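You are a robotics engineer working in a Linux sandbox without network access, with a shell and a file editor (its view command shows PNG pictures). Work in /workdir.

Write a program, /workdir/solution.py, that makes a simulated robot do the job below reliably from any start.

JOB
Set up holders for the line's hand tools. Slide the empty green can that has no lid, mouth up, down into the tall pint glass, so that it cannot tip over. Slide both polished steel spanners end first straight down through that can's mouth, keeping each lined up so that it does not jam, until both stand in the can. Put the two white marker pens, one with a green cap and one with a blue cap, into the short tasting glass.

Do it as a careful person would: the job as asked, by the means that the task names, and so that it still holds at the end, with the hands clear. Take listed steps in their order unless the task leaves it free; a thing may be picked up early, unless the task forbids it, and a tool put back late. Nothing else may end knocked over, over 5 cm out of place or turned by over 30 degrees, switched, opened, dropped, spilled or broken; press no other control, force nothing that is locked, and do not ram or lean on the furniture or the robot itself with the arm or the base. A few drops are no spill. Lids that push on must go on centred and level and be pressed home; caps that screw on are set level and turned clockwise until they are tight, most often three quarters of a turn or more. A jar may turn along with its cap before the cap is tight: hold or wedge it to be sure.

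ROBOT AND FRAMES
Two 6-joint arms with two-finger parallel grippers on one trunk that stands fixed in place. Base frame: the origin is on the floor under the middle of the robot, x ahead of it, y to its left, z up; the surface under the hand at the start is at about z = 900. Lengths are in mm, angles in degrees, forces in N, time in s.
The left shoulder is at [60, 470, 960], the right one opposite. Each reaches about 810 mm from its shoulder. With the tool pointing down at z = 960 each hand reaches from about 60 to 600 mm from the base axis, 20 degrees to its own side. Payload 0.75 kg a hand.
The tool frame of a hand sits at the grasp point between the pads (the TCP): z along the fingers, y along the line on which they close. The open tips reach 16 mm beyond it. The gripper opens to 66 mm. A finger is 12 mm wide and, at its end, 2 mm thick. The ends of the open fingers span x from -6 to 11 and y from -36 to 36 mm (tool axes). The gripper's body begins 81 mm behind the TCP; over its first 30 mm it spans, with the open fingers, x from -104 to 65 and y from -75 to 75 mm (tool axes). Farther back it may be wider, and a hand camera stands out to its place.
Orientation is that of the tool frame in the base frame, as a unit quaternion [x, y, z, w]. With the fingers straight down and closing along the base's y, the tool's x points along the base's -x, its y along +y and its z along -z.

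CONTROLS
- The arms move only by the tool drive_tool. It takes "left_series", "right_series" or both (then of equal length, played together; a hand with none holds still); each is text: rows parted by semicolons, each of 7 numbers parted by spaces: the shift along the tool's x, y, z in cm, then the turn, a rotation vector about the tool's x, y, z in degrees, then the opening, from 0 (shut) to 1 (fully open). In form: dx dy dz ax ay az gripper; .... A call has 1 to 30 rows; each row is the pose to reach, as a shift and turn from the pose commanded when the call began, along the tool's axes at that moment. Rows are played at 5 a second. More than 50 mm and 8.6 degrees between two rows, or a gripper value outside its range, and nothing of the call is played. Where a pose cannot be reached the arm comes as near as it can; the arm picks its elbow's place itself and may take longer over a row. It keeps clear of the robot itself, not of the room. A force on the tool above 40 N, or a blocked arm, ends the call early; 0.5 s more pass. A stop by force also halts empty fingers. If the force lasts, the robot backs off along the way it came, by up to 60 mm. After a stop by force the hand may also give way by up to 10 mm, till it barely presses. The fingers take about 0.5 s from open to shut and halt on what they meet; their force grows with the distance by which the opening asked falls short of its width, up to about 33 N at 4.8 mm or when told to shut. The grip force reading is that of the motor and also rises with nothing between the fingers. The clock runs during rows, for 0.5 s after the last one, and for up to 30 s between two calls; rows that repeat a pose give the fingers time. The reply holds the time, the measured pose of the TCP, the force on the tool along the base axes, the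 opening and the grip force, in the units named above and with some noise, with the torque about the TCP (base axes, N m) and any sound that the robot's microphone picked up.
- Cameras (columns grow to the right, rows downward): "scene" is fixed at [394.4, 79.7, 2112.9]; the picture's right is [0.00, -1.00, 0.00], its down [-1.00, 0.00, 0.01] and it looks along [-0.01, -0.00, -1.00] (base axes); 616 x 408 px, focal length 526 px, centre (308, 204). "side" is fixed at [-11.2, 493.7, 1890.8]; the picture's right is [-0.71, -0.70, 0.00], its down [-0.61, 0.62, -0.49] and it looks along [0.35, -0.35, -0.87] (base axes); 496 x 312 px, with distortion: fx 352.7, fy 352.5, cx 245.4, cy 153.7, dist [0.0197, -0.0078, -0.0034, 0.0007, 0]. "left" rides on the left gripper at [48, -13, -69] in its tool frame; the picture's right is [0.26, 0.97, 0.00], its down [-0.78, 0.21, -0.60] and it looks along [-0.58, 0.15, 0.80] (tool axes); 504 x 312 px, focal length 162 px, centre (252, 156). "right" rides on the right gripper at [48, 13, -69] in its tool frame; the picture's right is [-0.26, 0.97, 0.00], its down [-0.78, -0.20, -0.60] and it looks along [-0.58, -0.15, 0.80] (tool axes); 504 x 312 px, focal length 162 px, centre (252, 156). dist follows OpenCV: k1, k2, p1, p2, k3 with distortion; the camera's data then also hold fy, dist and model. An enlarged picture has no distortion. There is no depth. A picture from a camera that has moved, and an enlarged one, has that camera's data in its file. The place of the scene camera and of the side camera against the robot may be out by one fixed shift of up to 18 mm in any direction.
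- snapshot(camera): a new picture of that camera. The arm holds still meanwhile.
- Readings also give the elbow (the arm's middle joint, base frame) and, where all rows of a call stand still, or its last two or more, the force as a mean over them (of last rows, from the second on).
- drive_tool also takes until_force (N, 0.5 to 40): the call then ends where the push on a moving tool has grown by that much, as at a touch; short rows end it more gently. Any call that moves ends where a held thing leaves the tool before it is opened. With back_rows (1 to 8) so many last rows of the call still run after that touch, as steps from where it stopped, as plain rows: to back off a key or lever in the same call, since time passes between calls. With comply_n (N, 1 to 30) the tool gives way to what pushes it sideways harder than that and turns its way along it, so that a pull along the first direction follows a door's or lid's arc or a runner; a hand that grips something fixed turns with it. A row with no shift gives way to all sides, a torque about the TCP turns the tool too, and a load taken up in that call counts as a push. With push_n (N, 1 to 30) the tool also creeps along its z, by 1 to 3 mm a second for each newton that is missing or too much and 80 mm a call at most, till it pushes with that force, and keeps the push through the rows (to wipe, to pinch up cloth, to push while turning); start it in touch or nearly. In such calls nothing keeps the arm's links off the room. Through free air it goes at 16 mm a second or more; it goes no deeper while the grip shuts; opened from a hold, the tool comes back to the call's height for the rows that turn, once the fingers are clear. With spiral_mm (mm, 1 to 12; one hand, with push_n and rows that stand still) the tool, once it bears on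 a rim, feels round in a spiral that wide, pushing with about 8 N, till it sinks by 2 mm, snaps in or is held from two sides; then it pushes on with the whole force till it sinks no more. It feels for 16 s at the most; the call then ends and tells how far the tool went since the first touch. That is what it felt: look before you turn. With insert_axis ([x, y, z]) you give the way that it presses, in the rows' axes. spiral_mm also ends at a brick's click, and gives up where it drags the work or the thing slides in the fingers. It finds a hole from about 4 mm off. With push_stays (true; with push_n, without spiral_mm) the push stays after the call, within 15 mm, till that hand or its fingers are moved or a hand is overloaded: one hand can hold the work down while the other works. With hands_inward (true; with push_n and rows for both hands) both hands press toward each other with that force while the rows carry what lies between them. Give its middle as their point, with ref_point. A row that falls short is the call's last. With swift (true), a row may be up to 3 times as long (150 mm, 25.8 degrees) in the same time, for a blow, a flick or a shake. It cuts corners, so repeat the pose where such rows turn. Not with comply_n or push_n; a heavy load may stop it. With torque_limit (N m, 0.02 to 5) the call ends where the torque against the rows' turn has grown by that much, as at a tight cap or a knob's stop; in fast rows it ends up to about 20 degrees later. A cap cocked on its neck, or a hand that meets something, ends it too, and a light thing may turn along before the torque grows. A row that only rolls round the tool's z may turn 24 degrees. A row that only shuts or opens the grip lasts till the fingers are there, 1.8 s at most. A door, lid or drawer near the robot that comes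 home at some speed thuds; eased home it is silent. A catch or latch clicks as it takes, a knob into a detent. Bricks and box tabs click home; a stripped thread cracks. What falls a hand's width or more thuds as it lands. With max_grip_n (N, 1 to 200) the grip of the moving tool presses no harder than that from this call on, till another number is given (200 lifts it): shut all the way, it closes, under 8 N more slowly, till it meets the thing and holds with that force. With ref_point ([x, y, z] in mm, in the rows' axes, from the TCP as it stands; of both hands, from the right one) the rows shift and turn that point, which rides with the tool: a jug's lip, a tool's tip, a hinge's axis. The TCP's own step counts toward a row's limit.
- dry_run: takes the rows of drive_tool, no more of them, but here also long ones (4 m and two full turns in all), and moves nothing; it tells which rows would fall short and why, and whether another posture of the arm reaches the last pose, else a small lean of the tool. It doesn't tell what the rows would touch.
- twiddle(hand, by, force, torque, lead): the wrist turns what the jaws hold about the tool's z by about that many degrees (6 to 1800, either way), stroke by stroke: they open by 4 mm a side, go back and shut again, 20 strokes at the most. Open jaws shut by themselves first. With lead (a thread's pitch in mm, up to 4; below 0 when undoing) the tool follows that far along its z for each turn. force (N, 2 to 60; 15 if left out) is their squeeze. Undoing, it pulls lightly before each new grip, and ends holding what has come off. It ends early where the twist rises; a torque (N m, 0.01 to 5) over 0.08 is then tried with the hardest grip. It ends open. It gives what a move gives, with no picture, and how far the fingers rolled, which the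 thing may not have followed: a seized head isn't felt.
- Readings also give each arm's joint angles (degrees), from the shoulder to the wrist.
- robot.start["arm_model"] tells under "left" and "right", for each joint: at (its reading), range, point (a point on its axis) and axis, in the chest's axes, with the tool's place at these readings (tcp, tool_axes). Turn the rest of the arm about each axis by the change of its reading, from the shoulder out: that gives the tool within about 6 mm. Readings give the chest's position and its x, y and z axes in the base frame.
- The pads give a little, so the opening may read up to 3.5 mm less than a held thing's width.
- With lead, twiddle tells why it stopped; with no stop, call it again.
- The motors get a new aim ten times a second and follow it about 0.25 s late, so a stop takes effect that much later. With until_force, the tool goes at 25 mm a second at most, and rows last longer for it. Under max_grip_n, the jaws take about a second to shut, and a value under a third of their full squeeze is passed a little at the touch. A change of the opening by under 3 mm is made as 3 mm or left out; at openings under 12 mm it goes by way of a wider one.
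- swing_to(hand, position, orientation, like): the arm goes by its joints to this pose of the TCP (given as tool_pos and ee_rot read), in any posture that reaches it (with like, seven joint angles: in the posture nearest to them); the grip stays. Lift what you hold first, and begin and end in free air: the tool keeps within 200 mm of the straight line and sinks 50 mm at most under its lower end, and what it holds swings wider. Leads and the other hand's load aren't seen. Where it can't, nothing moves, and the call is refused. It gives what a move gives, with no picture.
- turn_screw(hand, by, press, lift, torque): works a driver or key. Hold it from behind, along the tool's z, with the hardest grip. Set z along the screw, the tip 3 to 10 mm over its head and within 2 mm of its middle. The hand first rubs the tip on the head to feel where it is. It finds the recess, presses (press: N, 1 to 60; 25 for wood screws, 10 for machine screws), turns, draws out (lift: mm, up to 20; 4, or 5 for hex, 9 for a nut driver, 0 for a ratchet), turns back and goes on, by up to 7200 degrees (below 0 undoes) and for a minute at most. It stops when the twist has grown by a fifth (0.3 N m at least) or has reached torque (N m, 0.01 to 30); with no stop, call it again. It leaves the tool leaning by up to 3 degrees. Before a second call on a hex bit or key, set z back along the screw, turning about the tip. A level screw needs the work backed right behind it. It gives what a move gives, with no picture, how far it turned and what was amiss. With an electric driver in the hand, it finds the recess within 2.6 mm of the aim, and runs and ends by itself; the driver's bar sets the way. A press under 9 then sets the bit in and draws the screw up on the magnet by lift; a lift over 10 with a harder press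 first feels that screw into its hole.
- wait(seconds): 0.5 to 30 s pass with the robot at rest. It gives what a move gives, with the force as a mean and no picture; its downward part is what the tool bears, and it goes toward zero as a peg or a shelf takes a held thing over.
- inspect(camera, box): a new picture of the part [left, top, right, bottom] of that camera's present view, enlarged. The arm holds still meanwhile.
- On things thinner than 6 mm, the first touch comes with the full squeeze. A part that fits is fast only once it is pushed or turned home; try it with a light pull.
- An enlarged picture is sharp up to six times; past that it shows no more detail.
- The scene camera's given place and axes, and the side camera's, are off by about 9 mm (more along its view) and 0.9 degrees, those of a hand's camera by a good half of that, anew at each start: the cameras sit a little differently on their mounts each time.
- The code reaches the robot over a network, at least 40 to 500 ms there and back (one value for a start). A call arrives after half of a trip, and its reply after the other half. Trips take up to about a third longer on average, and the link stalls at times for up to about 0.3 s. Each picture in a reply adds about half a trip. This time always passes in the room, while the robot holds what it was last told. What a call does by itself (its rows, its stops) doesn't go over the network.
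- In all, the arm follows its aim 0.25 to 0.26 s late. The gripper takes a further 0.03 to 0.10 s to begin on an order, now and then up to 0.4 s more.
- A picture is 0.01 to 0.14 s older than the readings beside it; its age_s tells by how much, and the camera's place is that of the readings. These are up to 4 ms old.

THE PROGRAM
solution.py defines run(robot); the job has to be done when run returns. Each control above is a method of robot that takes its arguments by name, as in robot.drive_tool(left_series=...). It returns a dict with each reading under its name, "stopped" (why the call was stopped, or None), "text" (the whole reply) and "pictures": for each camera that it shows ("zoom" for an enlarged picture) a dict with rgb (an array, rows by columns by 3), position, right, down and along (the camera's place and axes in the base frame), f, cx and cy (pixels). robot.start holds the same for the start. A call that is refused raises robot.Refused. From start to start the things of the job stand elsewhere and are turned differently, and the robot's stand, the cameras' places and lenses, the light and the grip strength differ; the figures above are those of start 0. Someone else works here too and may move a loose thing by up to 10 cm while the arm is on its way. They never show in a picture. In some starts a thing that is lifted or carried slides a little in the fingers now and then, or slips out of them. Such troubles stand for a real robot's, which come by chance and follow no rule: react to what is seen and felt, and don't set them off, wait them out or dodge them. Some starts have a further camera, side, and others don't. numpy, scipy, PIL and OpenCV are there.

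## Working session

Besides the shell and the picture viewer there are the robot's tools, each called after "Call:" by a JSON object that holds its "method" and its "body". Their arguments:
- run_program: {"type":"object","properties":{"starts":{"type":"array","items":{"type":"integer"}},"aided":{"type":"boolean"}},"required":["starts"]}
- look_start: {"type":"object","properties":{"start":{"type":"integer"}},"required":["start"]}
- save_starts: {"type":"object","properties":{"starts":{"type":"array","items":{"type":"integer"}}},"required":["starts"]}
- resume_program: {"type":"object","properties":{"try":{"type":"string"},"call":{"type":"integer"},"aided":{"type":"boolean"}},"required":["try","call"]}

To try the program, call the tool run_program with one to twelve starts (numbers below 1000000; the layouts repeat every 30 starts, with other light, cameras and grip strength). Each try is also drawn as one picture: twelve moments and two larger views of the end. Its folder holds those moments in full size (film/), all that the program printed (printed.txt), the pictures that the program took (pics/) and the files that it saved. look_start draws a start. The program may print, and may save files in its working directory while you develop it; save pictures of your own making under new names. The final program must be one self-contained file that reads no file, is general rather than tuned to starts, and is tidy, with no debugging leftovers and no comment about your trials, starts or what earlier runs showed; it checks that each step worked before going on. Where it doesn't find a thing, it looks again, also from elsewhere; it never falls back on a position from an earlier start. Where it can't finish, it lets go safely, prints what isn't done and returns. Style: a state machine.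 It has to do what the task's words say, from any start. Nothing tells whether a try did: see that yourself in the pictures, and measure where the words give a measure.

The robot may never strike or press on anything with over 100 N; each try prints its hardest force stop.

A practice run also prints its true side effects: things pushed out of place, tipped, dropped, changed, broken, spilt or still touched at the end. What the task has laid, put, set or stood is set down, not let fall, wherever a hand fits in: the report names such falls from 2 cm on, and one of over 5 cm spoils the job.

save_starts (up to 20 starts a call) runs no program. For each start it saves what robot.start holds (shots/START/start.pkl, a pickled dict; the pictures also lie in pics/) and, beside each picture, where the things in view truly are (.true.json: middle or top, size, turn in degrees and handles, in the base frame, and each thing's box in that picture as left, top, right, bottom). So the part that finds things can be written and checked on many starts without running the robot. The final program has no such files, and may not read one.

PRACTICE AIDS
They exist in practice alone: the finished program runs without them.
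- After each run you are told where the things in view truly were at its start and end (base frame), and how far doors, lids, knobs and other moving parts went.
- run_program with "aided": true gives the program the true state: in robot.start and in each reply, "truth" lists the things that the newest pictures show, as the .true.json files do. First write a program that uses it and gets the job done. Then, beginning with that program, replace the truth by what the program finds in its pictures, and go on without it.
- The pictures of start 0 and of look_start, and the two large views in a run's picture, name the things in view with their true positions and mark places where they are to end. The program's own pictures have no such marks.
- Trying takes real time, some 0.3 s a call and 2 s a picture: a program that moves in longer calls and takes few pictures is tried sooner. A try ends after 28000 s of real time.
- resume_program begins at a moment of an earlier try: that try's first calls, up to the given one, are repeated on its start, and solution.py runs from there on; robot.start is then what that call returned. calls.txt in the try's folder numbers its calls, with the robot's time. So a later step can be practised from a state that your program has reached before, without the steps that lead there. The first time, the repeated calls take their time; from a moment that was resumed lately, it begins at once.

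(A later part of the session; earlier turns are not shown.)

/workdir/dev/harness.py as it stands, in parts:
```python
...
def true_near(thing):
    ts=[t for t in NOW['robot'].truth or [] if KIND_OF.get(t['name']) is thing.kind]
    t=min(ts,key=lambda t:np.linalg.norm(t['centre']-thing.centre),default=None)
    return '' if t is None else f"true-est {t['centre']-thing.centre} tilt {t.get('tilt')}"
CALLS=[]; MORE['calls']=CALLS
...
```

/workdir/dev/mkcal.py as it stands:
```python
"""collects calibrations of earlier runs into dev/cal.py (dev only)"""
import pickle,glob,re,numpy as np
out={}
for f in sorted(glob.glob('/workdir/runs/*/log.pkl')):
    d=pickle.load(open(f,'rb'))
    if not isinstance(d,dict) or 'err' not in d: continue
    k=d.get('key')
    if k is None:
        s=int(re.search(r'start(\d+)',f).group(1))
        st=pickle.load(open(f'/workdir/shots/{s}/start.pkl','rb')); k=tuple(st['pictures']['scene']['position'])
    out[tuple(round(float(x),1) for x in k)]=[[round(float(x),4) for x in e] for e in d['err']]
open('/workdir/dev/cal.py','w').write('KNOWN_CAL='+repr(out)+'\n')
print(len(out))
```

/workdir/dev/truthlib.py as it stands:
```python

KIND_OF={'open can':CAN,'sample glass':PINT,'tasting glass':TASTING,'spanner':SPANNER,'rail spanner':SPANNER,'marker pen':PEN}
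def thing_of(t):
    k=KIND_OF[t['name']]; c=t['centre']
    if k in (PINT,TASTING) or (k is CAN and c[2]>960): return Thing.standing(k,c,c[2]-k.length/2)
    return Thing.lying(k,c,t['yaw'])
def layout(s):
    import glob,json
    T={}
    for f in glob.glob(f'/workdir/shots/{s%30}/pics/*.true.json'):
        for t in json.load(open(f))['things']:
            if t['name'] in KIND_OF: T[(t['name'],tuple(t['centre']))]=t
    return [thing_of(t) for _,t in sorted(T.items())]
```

Call:
{"method": "run_program", "body": {"starts": [32,38,41,62,63,64,68,74,77,81,85,88], "aided": true}}

```text
start 32: the program ran to its end; ended at 640 s after 374 calls; force stops 0; side effects: none; picture: runs/034_start32/film.png
truly, at the start (base frame, mm): open can middle [452.0, 96.0, 977.0], turned 178.0 degrees; sample glass middle [519.0, 225.0, 975.0], turned 3.0 degrees; spanner middle [496.0, 324.0, 904.0], turned 164.0 degrees; rail spanner middle [300.0, 269.0, 904.0], turned -63.0 degrees; marker pen middle [443.0, -80.0, 909.0], turned -171.0 degrees; tasting glass middle [621.0, 7.0, 946.0], turned -117.0 degrees; marker pen middle [319.0, 27.0, 909.0], turned 157.0 degrees; can tab middle [535.0, -569.0, 1054.0], turned to -0.0 degrees (shut 0.0, open 85.0); pilsner can middle [524.0, -570.0, 978.0], turned -85.0 degrees; can tab middle [608.0, -602.0, 1099.0], turned to -0.0 degrees (shut 0.0, open 85.0); red stop button middle [600.0, -467.0, 967.0], slid to -0.0 (shut 0.0, open 5.0); dark ale can middle [524.0, -690.0, 978.0], turned -50.0 degrees; green start button middle [600.0, -393.0, 967.0], slid to -0.0 (shut 0.0, open 5.0); dark ale can middle [612.0, -611.0, 1023.0], turned 28.0 degrees; dark ale can middle [612.0, -678.0, 1023.0], turned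 -3.0 degrees; emergency stop middle [665.0, -474.0, 985.0], slid to 0.0 (shut 0.0, open 7.0)
truly, at the end (base frame, mm): open can middle [519.0, 224.0, 1024.0], turned 166.0 degrees; sample glass middle [520.0, 226.0, 975.0], turned 3.0 degrees; spanner middle [506.0, 229.0, 1037.0], turned -114.0 degrees; rail spanner middle [527.0, 215.0, 1037.0], turned 149.0 degrees; marker pen middle [614.0, -4.0, 980.0], turned 13.0 degrees; tasting glass middle [621.0, 7.0, 946.0], turned -117.0 degrees; marker pen middle [632.0, 28.0, 980.0], turned 65.0 degrees; can tab middle [535.0, -569.0, 1054.0], turned to -0.0 degrees (shut 0.0, open 85.0); pilsner can middle [524.0, -570.0, 978.0], turned -85.0 degrees; red stop button middle [600.0, -467.0, 967.0], slid to -0.0 (shut 0.0, open 5.0); dark ale can middle [524.0, -690.0, 978.0], turned -50.0 degrees; green start button middle [600.0, -393.0, 967.0], slid to -0.0 (shut 0.0, open 5.0); dark ale can middle [612.0, -611.0, 1023.0], turned 28.0 degrees; dark ale can middle [612.0, -678.0, 1023.0], turned -3.0 degrees; emergency stop middle [665.0, -474.0, 985.0], slid to 0.0 (shut 0.0, open 7.0); speed dial middle [663.0, -396.0, 971.0], turned to 0.0 degrees (shut -60.0, open 60.0)
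truly, parts that move: can tab turns from 0 (shut) to 85 (open) degrees: -0 at the start, -0 to -0 on the way, -0 at the end; can tab turns from 0 (shut) to 85 (open) degrees: -0 at the start, -0 to -0 on the way, -0 at the end; red stop button slides from 0 (shut) to 5 (open) mm: -0 at the start, -0 to -0 on the way, -0 at the end; green start button slides from 0 (shut) to 5 (open) mm: -0 at the start, -0 to -0 on the way, -0 at the end; emergency stop slides from 0 (shut) to 7 (open) mm: 0 at the start, 0 to 0 on the way, 0 at the end; speed dial turns from -60 (shut) to 60 (open) degrees: 0 at the start, 0 to 0 on the way, 0 at the end; can tab turns from 0 (shut) to 85 (open) degrees: -0 at the start, -0 to -0 on the way, -0 at the end; bucket handle turns from 93 (shut) to -93 (open) degrees: 93 at the start, 93 to 93 on the way, 93 at the end
done
clock 639 real 718

start 38: the program ran to its end; ended at 639 s after 399 calls; force stops 0; side effects: none; picture: runs/034_start38/film.png
truly, at the start (base frame, mm): open can middle [574.0, -15.0, 977.0], turned -97.0 degrees; sample glass middle [680.0, 195.0, 975.0], turned -117.0 degrees; spanner middle [546.0, 85.0, 904.0], turned 17.0 degrees; rail spanner middle [447.0, 212.0, 904.0], turned 143.0 degrees; marker pen middle [582.0, -209.0, 909.0], turned -83.0 degrees; tasting glass middle [732.0, -170.0, 946.0], turned -81.0 degrees; marker pen middle [485.0, -235.0, 909.0], turned 140.0 degrees; can tab middle [635.0, -719.0, 1054.0], turned to -0.0 degrees (shut 0.0, open 85.0); pilsner can middle [624.0, -720.0, 978.0], turned -85.0 degrees; green start button middle [700.0, -543.0, 967.0], slid to -0.0 (shut 0.0, open 5.0)
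truly, at the end (base frame, mm): open can middle [677.0, 196.0, 1024.0], turned -102.0 degrees; sample glass middle [680.0, 195.0, 975.0], turned -117.0 degrees; spanner middle [661.0, 201.0, 1036.0], turned 49.0 degrees; rail spanner middle [671.0, 191.0, 1037.0], turned -137.0 degrees; marker pen middle [722.0, -164.0, 980.0], turned -9.0 degrees; tasting glass middle [732.0, -170.0, 946.0], turned -81.0 degrees; marker pen middle [747.0, -192.0, 979.0], turned -52.0 degrees; can tab middle [635.0, -719.0, 1054.0], turned to -0.0 degrees (shut 0.0, open 85.0); pilsner can middle [624.0, -720.0, 978.0], turned -85.0 degrees
truly, parts that move: can tab turns from 0 (shut) to 85 (open) degrees: -0 at the start, -0 to -0 on the way, -0 at the end; green start button slides from 0 (shut) to 5 (open) mm: -0 at the start, -0 to -0 on the way, -0 at the end; speed dial turns from -60 (shut) to 60 (open) degrees: 0 at the start, 0 to 0 on the way, 0 at the end; red stop button slides from 0 (shut) to 5 (open) mm: -0 at the start, -0 to -0 on the way, -0 at the end; emergency stop slides from 0 (shut) to 7 (open) mm: 0 at the start, 0 to 0 on the way, 0 at the end
done
clock 636 real 717

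start 41: the program ran to its end; ended at 638 s after 376 calls; force stops 0; side effects: none; picture: runs/034_start41/film.png
truly, at the start (base frame, mm): open can middle [422.0, -10.0, 977.0], turned 38.0 degrees; sample glass middle [542.0, 105.0, 975.0], turned 169.0 degrees; spanner middle [441.0, 342.0, 904.0], turned -100.0 degrees; rail spanner middle [341.0, 324.0, 904.0], turned 122.0 degrees; marker pen middle [382.0, -230.0, 909.0], turned 49.0 degrees; tasting glass middle [566.0, -57.0, 946.0], turned -149.0 degrees; marker pen middle [372.0, -122.0, 909.0], turned -4.0 degrees; can tab middle [535.0, -619.0, 1054.0], turned to -0.0 degrees (shut 0.0, open 85.0); pilsner can middle [524.0, -620.0, 978.0], turned -85.0 degrees; green start button middle [600.0, -443.0, 967.0], slid to -0.0 (shut 0.0, open 5.0); red stop button middle [600.0, -517.0, 967.0], slid to -0.0 (shut 0.0, open 5.0); dark ale can middle [612.0, -661.0, 1023.0], turned 28.0 degrees; dark ale can middle [524.0, -740.0, 978.0], turned -50.0 degrees; emergency stop middle [665.0, -524.0, 985.0], slid to 0.0 (shut 0.0, open 7.0); speed dial middle [663.0, -446.0, 971.0], turned to 0.0 degrees (shut -60.0, open 60.0); batch card middle [600.0, -310.0, 901.0], turned 0.0 degrees
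truly, at the end (base frame, mm): open can middle [543.0, 104.0, 1024.0], turned 55.0 degrees; sample glass middle [543.0, 106.0, 975.0], turned 169.0 degrees; spanner middle [549.0, 96.0, 1037.0], turned 123.0 degrees; rail spanner middle [534.0, 100.0, 1036.0], turned 112.0 degrees; marker pen middle [557.0, -54.0, 980.0], turned 103.0 degrees; tasting glass middle [566.0, -57.0, 946.0], turned -148.0 degrees; marker pen middle [584.0, -73.0, 980.0], turned 134.0 degrees; can tab middle [535.0, -619.0, 1054.0], turned to -0.0 degrees (shut 0.0, open 85.0); pilsner can middle [524.0, -620.0, 978.0], turned -85.0 degrees; green start button middle [600.0, -443.0, 967.0], slid to -0.0 (shut 0.0, open 5.0); red stop button middle [600.0, -517.0, 967.0], slid to -0.0 (shut 0.0, open 5.0); dark ale can middle [612.0, -661.0, 1023.0], turned 28.0 degrees; dark ale can middle [524.0, -740.0, 978.0], turned -50.0 degrees; emergency stop middle [665.0, -524.0, 985.0], slid to 0.0 (shut 0.0, open 7.0); speed dial middle [663.0, -446.0, 971.0], turned to 0.0 degrees (shut -60.0, open 60.0); batch card middle [600.0, -310.0, 901.0], turned 0.0 degrees
truly, parts that move: can tab turns from 0 (shut) to 85 (open) degrees: -0 at the start, -0 to -0 on the way, -0 at the end; green start button slides from 0 (shut) to 5 (open) mm: -0 at the start, -0 to -0 on the way, -0 at the end; red stop button slides from 0 (shut) to 5 (open) mm: -0 at the start, -0 to -0 on the way, -0 at the end; emergency stop slides from 0 (shut) to 7 (open) mm: 0 at the start, 0 to 0 on the way, 0 at the end; speed dial turns from -60 (shut) to 60 (open) degrees: 0 at the start, 0 to 0 on the way, 0 at the end
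done
clock 634 real 699

start 62: the program ran to its end; ended at 715 s after 467 calls; force stops 0; side effects: none; picture: runs/034_start62/film.png
truly, at the start (base frame, mm): open can middle [452.0, 96.0, 977.0], turned 178.0 degrees; sample glass middle [519.0, 225.0, 975.0], turned 3.0 degrees; spanner middle [496.0, 324.0, 904.0], turned 164.0 degrees; rail spanner middle [300.0, 269.0, 904.0], turned -63.0 degrees; marker pen middle [443.0, -80.0, 909.0], turned -171.0 degrees; tasting glass middle [621.0, 7.0, 946.0], turned -117.0 degrees; marker pen middle [319.0, 27.0, 909.0], turned 157.0 degrees; can tab middle [535.0, -569.0, 1054.0], turned to -0.0 degrees (shut 0.0, open 85.0); pilsner can middle [524.0, -570.0, 978.0], turned -85.0 degrees; can tab middle [608.0, -602.0, 1099.0], turned to -0.0 degrees (shut 0.0, open 85.0); red stop button middle [600.0, -467.0, 967.0], slid to -0.0 (shut 0.0, open 5.0); dark ale can middle [524.0, -690.0, 978.0], turned -50.0 degrees; green start button middle [600.0, -393.0, 967.0], slid to -0.0 (shut 0.0, open 5.0); dark ale can middle [612.0, -611.0, 1023.0], turned 28.0 degrees; can tab middle [601.0, -678.0, 1099.0], turned to -0.0 degrees (shut 0.0, open 85.0); dark ale can middle [612.0, -678.0, 1023.0], turned -3.0 degrees
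truly, at the end (base frame, mm): open can middle [518.0, 226.0, 1024.0], turned -173.0 degrees; sample glass middle [519.0, 226.0, 975.0], turned 3.0 degrees; spanner middle [506.0, 235.0, 1037.0], turned 32.0 degrees; rail spanner middle [524.0, 218.0, 1037.0], turned 132.0 degrees; marker pen middle [612.0, -3.0, 980.0], turned 16.0 degrees; tasting glass middle [621.0, 7.0, 946.0], turned -117.0 degrees; marker pen middle [631.0, 29.0, 980.0], turned 60.0 degrees; can tab middle [535.0, -569.0, 1054.0], turned to -0.0 degrees (shut 0.0, open 85.0); pilsner can middle [524.0, -570.0, 978.0], turned -85.0 degrees; can tab middle [608.0, -602.0, 1099.0], turned to -0.0 degrees (shut 0.0, open 85.0); red stop button middle [600.0, -467.0, 967.0], slid to -0.0 (shut 0.0, open 5.0); dark ale can middle [524.0, -690.0, 978.0], turned -50.0 degrees; green start button middle [600.0, -393.0, 967.0], slid to -0.0 (shut 0.0, open 5.0); dark ale can middle [612.0, -611.0, 1023.0], turned 28.0 degrees; dark ale can middle [612.0, -678.0, 1023.0], turned -3.0 degrees; emergency stop middle [665.0, -474.0, 985.0], slid to 0.0 (shut 0.0, open 7.0)
truly, parts that move: can tab turns from 0 (shut) to 85 (open) degrees: -0 at the start, -0 to -0 on the way, -0 at the end; can tab turns from 0 (shut) to 85 (open) degrees: -0 at the start, -0 to -0 on the way, -0 at the end; red stop button slides from 0 (shut) to 5 (open) mm: -0 at the start, -0 to -0 on the way, -0 at the end; green start button slides from 0 (shut) to 5 (open) mm: -0 at the start, -0 to -0 on the way, -0 at the end; can tab turns from 0 (shut) to 85 (open) degrees: -0 at the start, -0 to -0 on the way, -0 at the end; speed dial turns from -60 (shut) to 60 (open) degrees: 0 at the start, 0 to 0 on the way, 0 at the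 end; emergency stop slides from 0 (shut) to 7 (open) mm: 0 at the start, 0 to 0 on the way, 0 at the end; can tab turns from 0 (shut) to 85 (open) degrees: -0 at the start, -0 to -0 on the way, -0 at the end
approach: the spanner is no longer where it was
done
clock 714 real 782

start 63: the program ran to its end; ended at 702 s after 446 calls; force stops 0; side effects: none; picture: runs/034_start63/film.png
truly, at the start (base frame, mm): open can middle [469.0, 39.0, 977.0], turned -84.0 degrees; sample glass middle [634.0, 240.0, 975.0], turned 101.0 degrees; spanner middle [487.0, 190.0, 904.0], turned -150.0 degrees; rail spanner middle [308.0, 245.0, 904.0], turned 73.0 degrees; marker pen middle [359.0, -304.0, 909.0], turned 56.0 degrees; tasting glass middle [632.0, -98.0, 946.0], turned -24.0 degrees; marker pen middle [312.0, -154.0, 909.0], turned 144.0 degrees; can tab middle [535.0, -619.0, 1054.0], turned to -0.0 degrees (shut 0.0, open 85.0); pilsner can middle [524.0, -620.0, 978.0], turned -85.0 degrees; green start button middle [600.0, -443.0, 967.0], slid to -0.0 (shut 0.0, open 5.0); red stop button middle [600.0, -517.0, 967.0], slid to -0.0 (shut 0.0, open 5.0); dark ale can middle [612.0, -661.0, 1023.0], turned 28.0 degrees; dark ale can middle [524.0, -740.0, 978.0], turned -50.0 degrees; emergency stop middle [665.0, -524.0, 985.0], slid to 0.0 (shut 0.0, open 7.0); speed dial middle [663.0, -446.0, 971.0], turned to 0.0 degrees (shut -60.0, open 60.0); batch card middle [600.0, -310.0, 901.0], turned 0.0 degrees
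truly, at the end (base frame, mm): open can middle [632.0, 239.0, 1024.0], turned -57.0 degrees; sample glass middle [634.0, 240.0, 975.0], turned 101.0 degrees; spanner middle [618.0, 237.0, 1037.0], turned -99.0 degrees; rail spanner middle [640.0, 229.0, 1037.0], turned 137.0 degrees; marker pen middle [613.0, -95.0, 980.0], turned 18.0 degrees; tasting glass middle [632.0, -98.0, 946.0], turned -24.0 degrees; marker pen middle [646.0, -116.0, 979.0], turned 124.0 degrees; can tab middle [535.0, -619.0, 1054.0], turned to -0.0 degrees (shut 0.0, open 85.0); pilsner can middle [524.0, -620.0, 978.0], turned -85.0 degrees; green start button middle [600.0, -443.0, 967.0], slid to -0.0 (shut 0.0, open 5.0); red stop button middle [600.0, -517.0, 967.0], slid to -0.0 (shut 0.0, open 5.0); dark ale can middle [612.0, -661.0, 1023.0], turned 28.0 degrees; dark ale can middle [524.0, -740.0, 978.0], turned -50.0 degrees; emergency stop middle [665.0, -524.0, 985.0], slid to 0.0 (shut 0.0, open 7.0); speed dial middle [663.0, -446.0, 971.0], turned to 0.0 degrees (shut -60.0, open 60.0); batch card middle [600.0, -310.0, 901.0], turned 0.0 degrees
truly, parts that move: can tab turns from 0 (shut) to 85 (open) degrees: -0 at the start, -0 to -0 on the way, -0 at the end; green start button slides from 0 (shut) to 5 (open) mm: -0 at the start, -0 to -0 on the way, -0 at the end; red stop button slides from 0 (shut) to 5 (open) mm: -0 at the start, -0 to -0 on the way, -0 at the end; emergency stop slides from 0 (shut) to 7 (open) mm: 0 at the start, 0 to 0 on the way, 0 at the end; speed dial turns from -60 (shut) to 60 (open) degrees: 0 at the start, 0 to 0 on the way, 0 at the end
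grasp: the right arm was stopped: stopped in row 6 (right hand): the held thing left the tool; the commanded pose is now the measured one
done
clock 700 real 760

start 64: the program ran to its end; ended at 807 s after 497 calls; force stops 0; side effects: none; picture: runs/034_start64/film.png
truly, at the start (base frame, mm): open can middle [521.0, 97.0, 977.0], turned -166.0 degrees; sample glass middle [672.0, 116.0, 975.0], turned 153.0 degrees; spanner middle [504.0, 340.0, 904.0], turned -40.0 degrees; rail spanner middle [344.0, 194.0, 904.0], turned 109.0 degrees; marker pen middle [525.0, -234.0, 909.0], turned -19.0 degrees; tasting glass middle [599.0, -72.0, 946.0], turned 124.0 degrees; marker pen middle [411.0, 16.0, 909.0], turned 85.0 degrees; can tab middle [585.0, -669.0, 1054.0], turned to -0.0 degrees (shut 0.0, open 85.0); pilsner can middle [574.0, -670.0, 978.0], turned -85.0 degrees; green start button middle [650.0, -493.0, 967.0], slid to -0.0 (shut 0.0, open 5.0); red stop button middle [650.0, -567.0, 967.0], slid to -0.0 (shut 0.0, open 5.0); batch card middle [650.0, -360.0, 901.0], turned 0.0 degrees
truly, at the end (base frame, mm): open can middle [670.0, 117.0, 1024.0], turned -128.0 degrees; sample glass middle [672.0, 117.0, 975.0], turned 153.0 degrees; spanner middle [667.0, 109.0, 1037.0], turned 67.0 degrees; rail spanner middle [671.0, 125.0, 1036.0], turned -178.0 degrees; marker pen middle [616.0, -87.0, 979.0], turned 139.0 degrees; tasting glass middle [599.0, -72.0, 946.0], turned 124.0 degrees; marker pen middle [590.0, -60.0, 980.0], turned -77.0 degrees; can tab middle [585.0, -669.0, 1054.0], turned to -0.0 degrees (shut 0.0, open 85.0); pilsner can middle [574.0, -670.0, 978.0], turned -85.0 degrees; green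 start button middle [650.0, -493.0, 967.0], slid to -0.0 (shut 0.0, open 5.0); red stop button middle [650.0, -567.0, 967.0], slid to -0.0 (shut 0.0, open 5.0)
truly, parts that move: can tab turns from 0 (shut) to 85 (open) degrees: -0 at the start, -0 to -0 on the way, -0 at the end; green start button slides from 0 (shut) to 5 (open) mm: -0 at the start, -0 to -0 on the way, -0 at the end; red stop button slides from 0 (shut) to 5 (open) mm: -0 at the start, -0 to -0 on the way, -0 at the end; speed dial turns from -60 (shut) to 60 (open) degrees: 0 at the start, 0 to 0 on the way, 0 at the end; emergency stop slides from 0 (shut) to 7 (open) mm: 0 at the start, 0 to 0 on the way, 0 at the end
approach: the spanner is no longer where it was
carry: the left arm was stopped: stopped in row 17 (left hand): the held thing left the tool; the commanded pose is now the measured one
done
clock 804 real 883

start 68: the program ran to its end; ended at 881 s after 469 calls; force stops 0; side effects: none; picture: runs/034_start68/film.png
truly, at the start (base frame, mm): open can middle [574.0, -15.0, 977.0], turned -97.0 degrees; sample glass middle [680.0, 195.0, 975.0], turned -117.0 degrees; spanner middle [546.0, 85.0, 904.0], turned 17.0 degrees; rail spanner middle [447.0, 212.0, 904.0], turned 143.0 degrees; marker pen middle [582.0, -209.0, 909.0], turned -83.0 degrees; tasting glass middle [732.0, -170.0, 946.0], turned -81.0 degrees; marker pen middle [485.0, -235.0, 909.0], turned 140.0 degrees; can tab middle [635.0, -719.0, 1054.0], turned to -0.0 degrees (shut 0.0, open 85.0); pilsner can middle [624.0, -720.0, 978.0], turned -85.0 degrees; green start button middle [700.0, -543.0, 967.0], slid to -0.0 (shut 0.0, open 5.0)
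truly, at the end (base frame, mm): open can middle [679.0, 194.0, 1024.0], turned -72.0 degrees; sample glass middle [680.0, 195.0, 975.0], turned -117.0 degrees; spanner middle [673.0, 185.0, 1036.0], turned 137.0 degrees; rail spanner middle [688.0, 191.0, 1037.0], turned 154.0 degrees; marker pen middle [718.0, -159.0, 980.0], turned 9.0 degrees; tasting glass middle [732.0, -170.0, 946.0], turned -81.0 degrees; marker pen middle [735.0, -193.0, 979.0], turned 97.0 degrees; can tab middle [635.0, -719.0, 1054.0], turned to -0.0 degrees (shut 0.0, open 85.0); pilsner can middle [624.0, -720.0, 978.0], turned -85.0 degrees; green start button middle [700.0, -543.0, 967.0], slid to -0.0 (shut 0.0, open 5.0)
truly, parts that move: can tab turns from 0 (shut) to 85 (open) degrees: -0 at the start, -0 to -0 on the way, -0 at the end; green start button slides from 0 (shut) to 5 (open) mm: -0 at the start, -0 to -0 on the way, -0 at the end; speed dial turns from -60 (shut) to 60 (open) degrees: 0 at the start, 0 to 0 on the way, 0 at the end; red stop button slides from 0 (shut) to 5 (open) mm: -0 at the start, -0 to -0 on the way, -0 at the end; emergency stop slides from 0 (shut) to 7 (open) mm: 0 at the start, 0 to 0 on the way, 0 at the end
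grasp: the left arm was stopped: stopped in row 8 (left hand): the held thing left the tool; the commanded pose is now the measured one
approach: the pen is no longer where it was
done
clock 878 real 891

start 74: the program ran to its end; ended at 740 s after 471 calls; force stops 0; side effects: none; picture: runs/034_start74/film.png
truly, at the start (base frame, mm): open can middle [549.0, 150.0, 977.0], turned -90.0 degrees; sample glass middle [623.0, 267.0, 975.0], turned -147.0 degrees; spanner middle [449.0, 311.0, 904.0], turned 59.0 degrees; rail spanner middle [307.0, 230.0, 904.0], turned 128.0 degrees; marker pen middle [486.0, -124.0, 909.0], turned -62.0 degrees; tasting glass middle [647.0, -47.0, 946.0], turned -23.0 degrees; marker pen middle [441.0, 121.0, 909.0], turned 73.0 degrees; can tab middle [535.0, -519.0, 1054.0], turned to -0.0 degrees (shut 0.0, open 85.0); pilsner can middle [524.0, -520.0, 978.0], turned -85.0 degrees; can tab middle [608.0, -552.0, 1099.0], turned to -0.0 degrees (shut 0.0, open 85.0); dark ale can middle [524.0, -640.0, 978.0], turned -50.0 degrees; can tab middle [601.0, -628.0, 1099.0], turned to -0.0 degrees (shut 0.0, open 85.0); dark ale can middle [612.0, -561.0, 1023.0], turned 28.0 degrees; red stop button middle [600.0, -417.0, 967.0], slid to -0.0 (shut 0.0, open 5.0); dark ale can middle [612.0, -628.0, 1023.0], turned -3.0 degrees; green start button middle [600.0, -343.0, 967.0], slid to -0.0 (shut 0.0, open 5.0)
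truly, at the end (base frame, mm): open can middle [621.0, 265.0, 1024.0], turned -78.0 degrees; sample glass middle [623.0, 267.0, 975.0], turned -147.0 degrees; spanner middle [629.0, 259.0, 1037.0], turned 158.0 degrees; rail spanner middle [607.0, 257.0, 1036.0], turned 75.0 degrees; marker pen middle [664.0, -67.0, 979.0], turned -52.0 degrees; tasting glass middle [647.0, -47.0, 946.0], turned -23.0 degrees; marker pen middle [638.0, -38.0, 980.0], turned -63.0 degrees; can tab middle [535.0, -519.0, 1054.0], turned to -0.0 degrees (shut 0.0, open 85.0); pilsner can middle [524.0, -520.0, 978.0], turned -85.0 degrees; can tab middle [608.0, -552.0, 1099.0], turned to -0.0 degrees (shut 0.0, open 85.0); dark ale can middle [524.0, -640.0, 978.0], turned -50.0 degrees; dark ale can middle [612.0, -561.0, 1023.0], turned 28.0 degrees; red stop button middle [600.0, -417.0, 967.0], slid to -0.0 (shut 0.0, open 5.0); dark ale can middle [612.0, -628.0, 1023.0], turned -3.0 degrees; green start button middle [600.0, -343.0, 967.0], slid to -0.0 (shut 0.0, open 5.0); can tab middle [673.0, -571.0, 1099.0], turned to -0.0 degrees (shut 0.0, open 85.0)
truly, parts that move: can tab turns from 0 (shut) to 85 (open) degrees: -0 at the start, -0 to -0 on the way, -0 at the end; can tab turns from 0 (shut) to 85 (open) degrees: -0 at the start, -0 to -0 on the way, -0 at the end; can tab turns from 0 (shut) to 85 (open) degrees: -0 at the start, -0 to -0 on the way, -0 at the end; red stop button slides from 0 (shut) to 5 (open) mm: -0 at the start, -0 to -0 on the way, -0 at the end; green start button slides from 0 (shut) to 5 (open) mm: -0 at the start, -0 to -0 on the way, -0 at the end; speed dial turns from -60 (shut) to 60 (open) degrees: 0 at the start, 0 to 0 on the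 way, 0 at the end; emergency stop slides from 0 (shut) to 7 (open) mm: 0 at the start, 0 to 0 on the way, 0 at the end; can tab turns from 0 (shut) to 85 (open) degrees: -0 at the start, -0 to -0 on the way, -0 at the end
grasp: the left arm was stopped: stopped in row 5 (left hand): the held thing left the tool; the commanded pose is now the measured one
approach: the spanner is no longer where it was
done
clock 738 real 809

start 77: the program ran to its end; ended at 750 s after 431 calls; force stops 0; side effects: none; picture: runs/034_start77/film.png
truly, at the start (base frame, mm): open can middle [458.0, 86.0, 977.0], turned -51.0 degrees; sample glass middle [701.0, 153.0, 975.0], turned -93.0 degrees; spanner middle [505.0, 346.0, 904.0], turned -86.0 degrees; rail spanner middle [411.0, 311.0, 904.0], turned -113.0 degrees; marker pen middle [438.0, -209.0, 909.0], turned 130.0 degrees; tasting glass middle [657.0, -151.0, 946.0], turned -168.0 degrees; marker pen middle [412.0, -48.0, 909.0], turned -178.0 degrees; can tab middle [635.0, -619.0, 1054.0], turned to -0.0 degrees (shut 0.0, open 85.0); pilsner can middle [624.0, -620.0, 978.0], turned -85.0 degrees; green start button middle [700.0, -443.0, 967.0], slid to -0.0 (shut 0.0, open 5.0); red stop button middle [700.0, -517.0, 967.0], slid to -0.0 (shut 0.0, open 5.0)
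truly, at the end (base frame, mm): open can middle [697.0, 154.0, 1024.0], turned -5.0 degrees; sample glass middle [700.0, 153.0, 975.0], turned -93.0 degrees; spanner middle [687.0, 151.0, 1035.0], turned 94.0 degrees; rail spanner middle [704.0, 147.0, 1037.0], turned 130.0 degrees; marker pen middle [673.0, -168.0, 979.0], turned 132.0 degrees; tasting glass middle [657.0, -151.0, 946.0], turned -168.0 degrees; marker pen middle [651.0, -141.0, 979.0], turned -8.0 degrees; pilsner can middle [624.0, -620.0, 978.0], turned -85.0 degrees; green start button middle [700.0, -443.0, 967.0], slid to -0.0 (shut 0.0, open 5.0); red stop button middle [700.0, -517.0, 967.0], slid to -0.0 (shut 0.0, open 5.0)
truly, parts that move: can tab turns from 0 (shut) to 85 (open) degrees: -0 at the start, -0 to -0 on the way, -0 at the end; green start button slides from 0 (shut) to 5 (open) mm: -0 at the start, -0 to -0 on the way, -0 at the end; red stop button slides from 0 (shut) to 5 (open) mm: -0 at the start, -0 to -0 on the way, -0 at the end; speed dial turns from -60 (shut) to 60 (open) degrees: 0 at the start, 0 to 0 on the way, 0 at the end; emergency stop slides from 0 (shut) to 7 (open) mm: 0 at the start, 0 to 0 on the way, 0 at the end
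done
clock 749 real 811

start 81: the program ran to its end; ended at 718 s after 419 calls; force stops 0; side effects: none; picture: runs/034_start81/film.png
truly, at the start (base frame, mm): open can middle [539.0, 0.0, 977.0], turned -90.0 degrees; sample glass middle [649.0, 92.0, 975.0], turned -128.0 degrees; spanner middle [475.0, 183.0, 904.0], turned 80.0 degrees; rail spanner middle [372.0, 148.0, 904.0], turned 107.0 degrees; marker pen middle [480.0, -180.0, 909.0], turned -110.0 degrees; tasting glass middle [646.0, -269.0, 946.0], turned 71.0 degrees; marker pen middle [409.0, -86.0, 909.0], turned -76.0 degrees; pilsner can middle [524.0, -670.0, 978.0], turned -85.0 degrees; green start button middle [600.0, -493.0, 967.0], slid to -0.0 (shut 0.0, open 5.0); red stop button middle [600.0, -567.0, 967.0], slid to -0.0 (shut 0.0, open 5.0); speed dial middle [663.0, -496.0, 971.0], turned to 0.0 degrees (shut -60.0, open 60.0); batch card middle [600.0, -360.0, 901.0], turned 0.0 degrees; emergency stop middle [665.0, -574.0, 985.0], slid to 0.0 (shut 0.0, open 7.0); dark ale can middle [612.0, -711.0, 1023.0], turned 28.0 degrees; dark ale can middle [524.0, -790.0, 978.0], turned -50.0 degrees
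truly, at the end (base frame, mm): open can middle [649.0, 92.0, 1024.0], turned -111.0 degrees; sample glass middle [649.0, 92.0, 975.0], turned -128.0 degrees; spanner middle [646.0, 85.0, 1036.0], turned 136.0 degrees; rail spanner middle [659.0, 89.0, 1037.0], turned 156.0 degrees; marker pen middle [637.0, -257.0, 980.0], turned 80.0 degrees; tasting glass middle [646.0, -269.0, 946.0], turned 71.0 degrees; marker pen middle [658.0, -291.0, 979.0], turned -65.0 degrees; pilsner can middle [524.0, -670.0, 978.0], turned -85.0 degrees; green start button middle [600.0, -493.0, 967.0], slid to -0.0 (shut 0.0, open 5.0); red stop button middle [600.0, -567.0, 967.0], slid to -0.0 (shut 0.0, open 5.0); speed dial middle [663.0, -496.0, 971.0], turned to 0.0 degrees (shut -60.0, open 60.0); batch card middle [600.0, -360.0, 901.0], turned 0.0 degrees; dark ale can middle [612.0, -711.0, 1023.0], turned 28.0 degrees; emergency stop middle [665.0, -574.0, 985.0], slid to 0.0 (shut 0.0, open 7.0); dark ale can middle [524.0, -790.0, 978.0], turned -50.0 degrees
truly, parts that move: green start button slides from 0 (shut) to 5 (open) mm: -0 at the start, -0 to -0 on the way, -0 at the end; red stop button slides from 0 (shut) to 5 (open) mm: -0 at the start, -0 to -0 on the way, -0 at the end; speed dial turns from -60 (shut) to 60 (open) degrees: 0 at the start, 0 to 0 on the way, 0 at the end; emergency stop slides from 0 (shut) to 7 (open) mm: 0 at the start, 0 to 0 on the way, 0 at the end
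done
clock 716 real 815

start 85: the program ran to its end; ended at 711 s after 461 calls; force stops 0; side effects: none; picture: runs/034_start85/film.png
truly, at the start (base frame, mm): open can middle [464.0, -76.0, 977.0], turned 40.0 degrees; sample glass middle [587.0, 57.0, 975.0], turned 27.0 degrees; spanner middle [475.0, 84.0, 904.0], turned -102.0 degrees; rail spanner middle [357.0, 106.0, 904.0], turned -121.0 degrees; marker pen middle [378.0, -265.0, 909.0], turned -89.0 degrees; tasting glass middle [630.0, -166.0, 946.0], turned -59.0 degrees; marker pen middle [482.0, -264.0, 909.0], turned -21.0 degrees; green start button middle [600.0, -543.0, 967.0], slid to -0.0 (shut 0.0, open 5.0); pilsner can middle [524.0, -720.0, 978.0], turned -85.0 degrees; red stop button middle [600.0, -617.0, 967.0], slid to -0.0 (shut 0.0, open 5.0); batch card middle [600.0, -410.0, 901.0], turned 0.0 degrees; speed dial middle [663.0, -546.0, 971.0], turned to 0.0 degrees (shut -60.0, open 60.0); emergency stop middle [665.0, -624.0, 985.0], slid to 0.0 (shut 0.0, open 7.0); can tab middle [520.0, -830.0, 1054.0], turned to -0.0 degrees (shut 0.0, open 85.0); dark ale can middle [612.0, -761.0, 1023.0], turned 28.0 degrees
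truly, at the end (base frame, mm): open can middle [587.0, 58.0, 1024.0], turned 61.0 degrees; sample glass middle [587.0, 57.0, 975.0], turned 27.0 degrees; spanner middle [593.0, 49.0, 1037.0], turned 128.0 degrees; rail spanner middle [579.0, 53.0, 1036.0], turned 112.0 degrees; marker pen middle [645.0, -183.0, 979.0], turned 129.0 degrees; tasting glass middle [630.0, -166.0, 946.0], turned -59.0 degrees; marker pen middle [625.0, -153.0, 980.0], turned 2.0 degrees; green start button middle [600.0, -543.0, 967.0], slid to -0.0 (shut 0.0, open 5.0); pilsner can middle [524.0, -720.0, 978.0], turned -85.0 degrees; red stop button middle [600.0, -617.0, 967.0], slid to -0.0 (shut 0.0, open 5.0); batch card middle [600.0, -410.0, 901.0], turned 0.0 degrees; speed dial middle [663.0, -546.0, 971.0], turned to 0.0 degrees (shut -60.0, open 60.0); emergency stop middle [665.0, -624.0, 985.0], slid to 0.0 (shut 0.0, open 7.0); dark ale can middle [612.0, -761.0, 1023.0], turned 28.0 degrees
truly, parts that move: green start button slides from 0 (shut) to 5 (open) mm: -0 at the start, -0 to -0 on the way, -0 at the end; red stop button slides from 0 (shut) to 5 (open) mm: -0 at the start, -0 to -0 on the way, -0 at the end; speed dial turns from -60 (shut) to 60 (open) degrees: 0 at the start, 0 to 0 on the way, 0 at the end; emergency stop slides from 0 (shut) to 7 (open) mm: 0 at the start, 0 to 0 on the way, 0 at the end; can tab turns from 0 (shut) to 85 (open) degrees: -0 at the start, -0 to -0 on the way, -0 at the end; bucket handle turns from 93 (shut) to -93 (open) degrees: 93 at the start, 93 to 93 on the way, 93 at the end
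grasp: the fingers shut to 0 mm, which is no good grip on the spanner
done
clock 709 real 800

start 88: the program ran to its end; ended at 789 s after 417 calls; force stops 0; side effects: none; picture: runs/034_start88/film.png
truly, at the start (base frame, mm): open can middle [467.0, -35.0, 977.0], turned -157.0 degrees; sample glass middle [571.0, 1.0, 975.0], turned 179.0 degrees; spanner middle [488.0, 177.0, 904.0], turned 164.0 degrees; rail spanner middle [329.0, 52.0, 904.0], turned 37.0 degrees; marker pen middle [440.0, -366.0, 909.0], turned 28.0 degrees; tasting glass middle [638.0, -114.0, 946.0], turned -133.0 degrees; marker pen middle [297.0, -341.0, 909.0], turned -24.0 degrees; can tab middle [535.0, -719.0, 1054.0], turned to -0.0 degrees (shut 0.0, open 85.0); green start button middle [600.0, -543.0, 967.0], slid to -0.0 (shut 0.0, open 5.0); pilsner can middle [524.0, -720.0, 978.0], turned -85.0 degrees; red stop button middle [600.0, -617.0, 967.0], slid to -0.0 (shut 0.0, open 5.0); batch card middle [600.0, -410.0, 901.0], turned 0.0 degrees; speed dial middle [663.0, -546.0, 971.0], turned to 0.0 degrees (shut -60.0, open 60.0); emergency stop middle [665.0, -624.0, 985.0], slid to 0.0 (shut 0.0, open 7.0); dark ale can middle [612.0, -761.0, 1023.0], turned 28.0 degrees
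truly, at the end (base frame, mm): open can middle [568.0, 0.0, 1024.0], turned -117.0 degrees; sample glass middle [571.0, 1.0, 975.0], turned 179.0 degrees; spanner middle [548.0, 3.0, 1037.0], turned 20.0 degrees; rail spanner middle [575.0, 6.0, 1038.0], turned -125.0 degrees; marker pen middle [653.0, -132.0, 979.0], turned 125.0 degrees; tasting glass middle [638.0, -114.0, 946.0], turned -133.0 degrees; marker pen middle [624.0, -108.0, 980.0], turned 1.0 degrees; can tab middle [535.0, -719.0, 1054.0], turned to -0.0 degrees (shut 0.0, open 85.0); green start button middle [600.0, -543.0, 967.0], slid to -0.0 (shut 0.0, open 5.0); pilsner can middle [524.0, -720.0, 978.0], turned -85.0 degrees; red stop button middle [600.0, -617.0, 967.0], slid to -0.0 (shut 0.0, open 5.0); batch card middle [600.0, -410.0, 901.0], turned 0.0 degrees; speed dial middle [663.0, -546.0, 971.0], turned to 0.0 degrees (shut -60.0, open 60.0); emergency stop middle [665.0, -624.0, 985.0], slid to 0.0 (shut 0.0, open 7.0)
truly, parts that move: can tab turns from 0 (shut) to 85 (open) degrees: -0 at the start, -0 to -0 on the way, -0 at the end; green start button slides from 0 (shut) to 5 (open) mm: -0 at the start, -0 to -0 on the way, -0 at the end; red stop button slides from 0 (shut) to 5 (open) mm: -0 at the start, -0 to -0 on the way, -0 at the end; speed dial turns from -60 (shut) to 60 (open) degrees: 0 at the start, 0 to 0 on the way, 0 at the end; emergency stop slides from 0 (shut) to 7 (open) mm: 0 at the start, 0 to 0 on the way, 0 at the end
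done
clock 786 real 808
```

```bash
cd /workdir && python3 dev/mkcal.py; for s in 62 64 68 74 85 63; do echo "== $s"; grep -n "PRINT" runs/034_start$s/log.txt | grep -v "done" | cut -d: -f1 | while read n; do sed -n "$((n-5)),$((n+7))p" runs/034_start$s/log.txt | grep -v "nested\|PEER\|SURVEY\|STOP" | sed -e 's/  */ /g; s/true-est/te/; s/; the commanded.*//' | cut -d' ' -f2,4- | cut -c1-135; echo; done; done; grep -c PLUMB runs/034_*/log.txt | tr '\n' ' '
```

```text
50
== 62
142 CHOOSE spanner left top -1 pitch 82 cost 0.1 down 8
145 sight [20] spa m[0.43] d[0.1 1.1 0. ] a1 te [-2.1 -1.2 -0.5] tilt 1
151 sight [21] NONE spanner
152 sight [22] NONE spanner
152 PRINT approach: the spanner is no longer where it was
152 APPROACH miss [ 0.6 -0.8 0.1] op 39.8 F [-4.8, 1.6, 0.0]
155 RECOVER 
166 search 23 [('tas', 0.72), ('pen', 0.63), ('pen', 0.5), ('spa', 0.47), ('pin', 0.53), ('can', 0.49), ('spa', 0.45)] missing []
166 CHOOSE spanner left top -1 pitch 82 cost 0.1 down 8

== 64
227 CHOOSE spanner left top -1 pitch 98 cost 0.1 down 8
230 sight [43] spa m[0.26] d[-0.3 -2.3 0. ] a1 te [ 4.1 2. -0.5] tilt 1
236 sight [44] NONE spanner
237 sight [45] NONE spanner
237 PRINT approach: the spanner is no longer where it was
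237 APPROACH miss [-0.8 0.5 0. ] op 40.0 F [1.5, -2.5, 1.6]
240 RECOVER 
251 search 46 [('tas', 0.79), ('pen', 0.62), ('pen', 0.54), ('pin', 0.55), ('can', 0.34), ('spa', 0.52)] missing []
251 CHOOSE spanner left top 1 pitch 98 cost 0.1 down 8

266 APPROACH miss [-0.6 0.3 -1.3] op 50.0 F [-4.8, 2.4, -5.9]
268 GRASP miss [-0.2 -0.2 -3.8] op 28.8 F [-4.7, 2.7, -8.6]
273 sight [49, 50] can m[0.39, 0.33] d[-0.1 3.9 0.7] a0 te [ 4.3 0.5 -1. ] tilt 1
274 PRINT carry: the left arm was stopped: stopped in row 17 (left hand): the held thing left the tool
274 CARRY yaw -42 lane [-11. -0.5 0. ] drop 8 cost 2.5 wrist 71 look 86
279 RECOVER 
292 sight [51] NONE pen
292 search 51 [('tas', 0.79), ('pen', 0.54), ('pin', 0.56), ('can', 0.37), ('pen', 0.58), ('spa', 0.46)] missing []

== 68
64 CHOOSE can left top 1 pitch 82 cost 0.7 down 82
67 sight [1] can m[0.61] d[-0. 0. 0.] a0 te [0.5 4.2 0. ] tilt 0
74 sight [2] can m[0.56] d[-0. -0.1 0. ] a0 te [0.6 4.3 0. ] tilt 0
78 APPROACH miss [ 0.2 0. -1.3] op 66.0 F [-10.5, 8.1, 1.2]
80 PRINT grasp: the left arm was stopped: stopped in row 8 (left hand): the held thing left the tool
80 GRASP miss [-0.1 -0.7 8.6] op 31.4 F [2.6, -2.8, 1.0]
85 RECOVER 
93 sight [3] NONE pint glass
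93 search 3 [('pin', 0.63), ('tas', 0.72), ('pen', 0.57), ('pen', 0.54), ('spa', 0.47), ('spa', 0.44), ('can', 0.6)] missing []
93 CHOOSE can left top 1 pitch 82 cost 0.7 down 82

379 CHOOSE pen right top 1 pitch 90 cost 1.8 down 8
382 sight [84] pen m[0.53] d[-0.1 1.3 0. ] a1 te [0. 1.1 0. ] tilt 0
390 sight [85] NONE pen
391 sight [86] NONE pen
391 PRINT approach: the pen is no longer where it was
391 APPROACH miss [-0. 0. 0.5] op 37.9 F [-15.7, -6.2, -2.4]
394 RECOVER 
402 search 87 [('pin', 0.53), ('tas', 0.64), ('can', 0.48), ('pen', 0.62)] missing []
402 CHOOSE pen right top 1 pitch 90 cost 8.2 down 16

== 74
140 CHOOSE spanner left top -1 pitch 74 cost 0.4 down 16
143 sight [20] spa m[0.45] d[ 0.3 -0.8 0. ] a1 te [ 7.5 -0.4 -0.5] tilt 1
149 sight [21] spa m[0.43] d[1. 0.6 0. ] a1 te [ 6.5 -1.1 -0.5] tilt 1
152 APPROACH miss [-0.4 -0.8 -2.1] op 39.9 F [-5.2, 5.1, -5.6]
154 PRINT grasp: the left arm was stopped: stopped in row 5 (left hand): the held thing left the tool
154 GRASP miss [-1.3 -0.6 22.2] op 0.0 F [3.8, -3.0, 1.8]
159 RECOVER 
170 search 22 [('tas', 0.76), ('pen', 0.63), ('pen', 0.56), ('spa', 0.49), ('pin', 0.47), ('can', 0.46), ('spa', 0.34)] missing []
170 CHOOSE spanner left top -1 pitch 74 cost 0.4 down 16

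170 CHOOSE spanner left top -1 pitch 74 cost 0.4 down 16
173 sight [23] spa m[0.46] d[ 4. -2.5 0. ] a1 te [ 3.7 0.5 -0.5] tilt 1
177 sight [24] NONE spanner
178 sight [25] NONE spanner
178 PRINT approach: the spanner is no longer where it was
178 APPROACH miss [ 0.6 -0.3 -0.1] op 39.9 F [-0.1, 1.0, 1.0]
181 RECOVER 
192 search 26 [('tas', 0.76), ('pen', 0.63), ('pen', 0.56), ('spa', 0.5), ('pin', 0.47), ('can', 0.46), ('spa', 0.36)] missing []
192 CHOOSE spanner left top -1 pitch 74 cost 0.4 down 16

== 85
144 CHOOSE spanner left top -1 pitch 90 cost 0.0 down 0
147 sight [20] spa m[0.45] d[1.4 2.1 0. ] a1 te [ 2.2 -6.2 -0.5] tilt 1
153 sight [21] spa m[0.14] d[-8.8 -2.4 0. ] a3 te [ 71. -48.8 -0.5] tilt 1
156 APPROACH miss [-0.9 -0.9 -0.2] op 40.2 F [-0.5, 1.0, -2.4]
157 PRINT grasp: the fingers shut to 0 mm, which is no good grip on the spanner
157 GRASP miss [-1.8 -1. -1.1] op 0.0 F [-3.4, 3.5, -4.4]
162 RECOVER 
173 sight [22] NONE spanner
173 search 22 [('tas', 0.75), ('pen', 0.48), ('pen', 0.46), ('spa', 0.55), ('pin', 0.58), ('can', 0.48), ('spa', 0.56)] missing []

== 63
289 CHOOSE pen right top -1 pitch 90 cost 0.0 down 0
292 sight [54] pen m[0.6] d[-0.7 -0.8 0. ] a0 te [-4.1 4.1 0. ] tilt 0
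297 sight [55] pen m[0.58] d[1.2 1.4 0. ] a0 te [-5.2 2.7 0. ] tilt 0
301 APPROACH miss [-0.6 0.5 -1. ] op 38.0 F [-7.4, -3.9, -1.4]
303 PRINT grasp: the right arm was stopped: stopped in row 6 (right hand): the held thing left the tool
303 GRASP miss [-1.5 0.2 20.2] op 0.0 F [-6.0, -3.8, -3.6]
308 RECOVER 
319 search 56 [('tas', 0.69), ('pen', 0.57), ('pin', 0.53), ('can', 0.46), ('pen', 0.65)] missing []
319 CHOOSE pen right top -1 pitch 90 cost 0.0 down 0

runs/034_start32/log.txt:1 runs/034_start38/log.txt:2 runs/034_start41/log.txt:0 runs/034_start62/log.txt:1 runs/034_start63/log.txt:0 runs/034_start64/log.txt:0 runs/034_start68/log.txt:0 runs/034_start74/log.txt:0 runs/034_start77/log.txt:0 runs/034_start81/log.txt:0 runs/034_start85/log.txt:0 runs/034_start88/log.txt:0 
```

```bash
cd /workdir && ls && ls runs | tail -30 && wc -l src/*.py && cat dev/build.sh dev/mk.sh
```

```text
dev
exp
pics
runs
shots
solution.py
src
start0
view
027_start11
028_start11
029_start23
030_start11
031_start29
031_start32
031_start34
031_start38
031_start41
031_start42
031_start44
031_start47
031_start51
031_start53
031_start55
031_start58
032_start32
033_start32
034_start32
034_start38
034_start41
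034_start62
034_start63
034_start64
034_start68
034_start74
034_start77
034_start81
034_start85
034_start88
    15 src/00_head.py
   145 src/10_geometry.py
   244 src/20_arm.py
   187 src/30_cameras.py
   155 src/40_things.py
   276 src/50_vision.py
   248 src/55_bench.py
   309 src/60_planner.py
   421 src/80_job.py
  2000 total
#!/bin/bash
# development build: program + logging harness (+ experiment hooks)
cd /workdir; cat src/*.py dev/cal.py dev/truthlib.py dev/harness.py "$@" > solution.py; python3 -m pyflakes solution.py 2>/dev/null; python3 -c "import solution"
#!/bin/bash
cd /workdir; cat "$@" > solution.py
```

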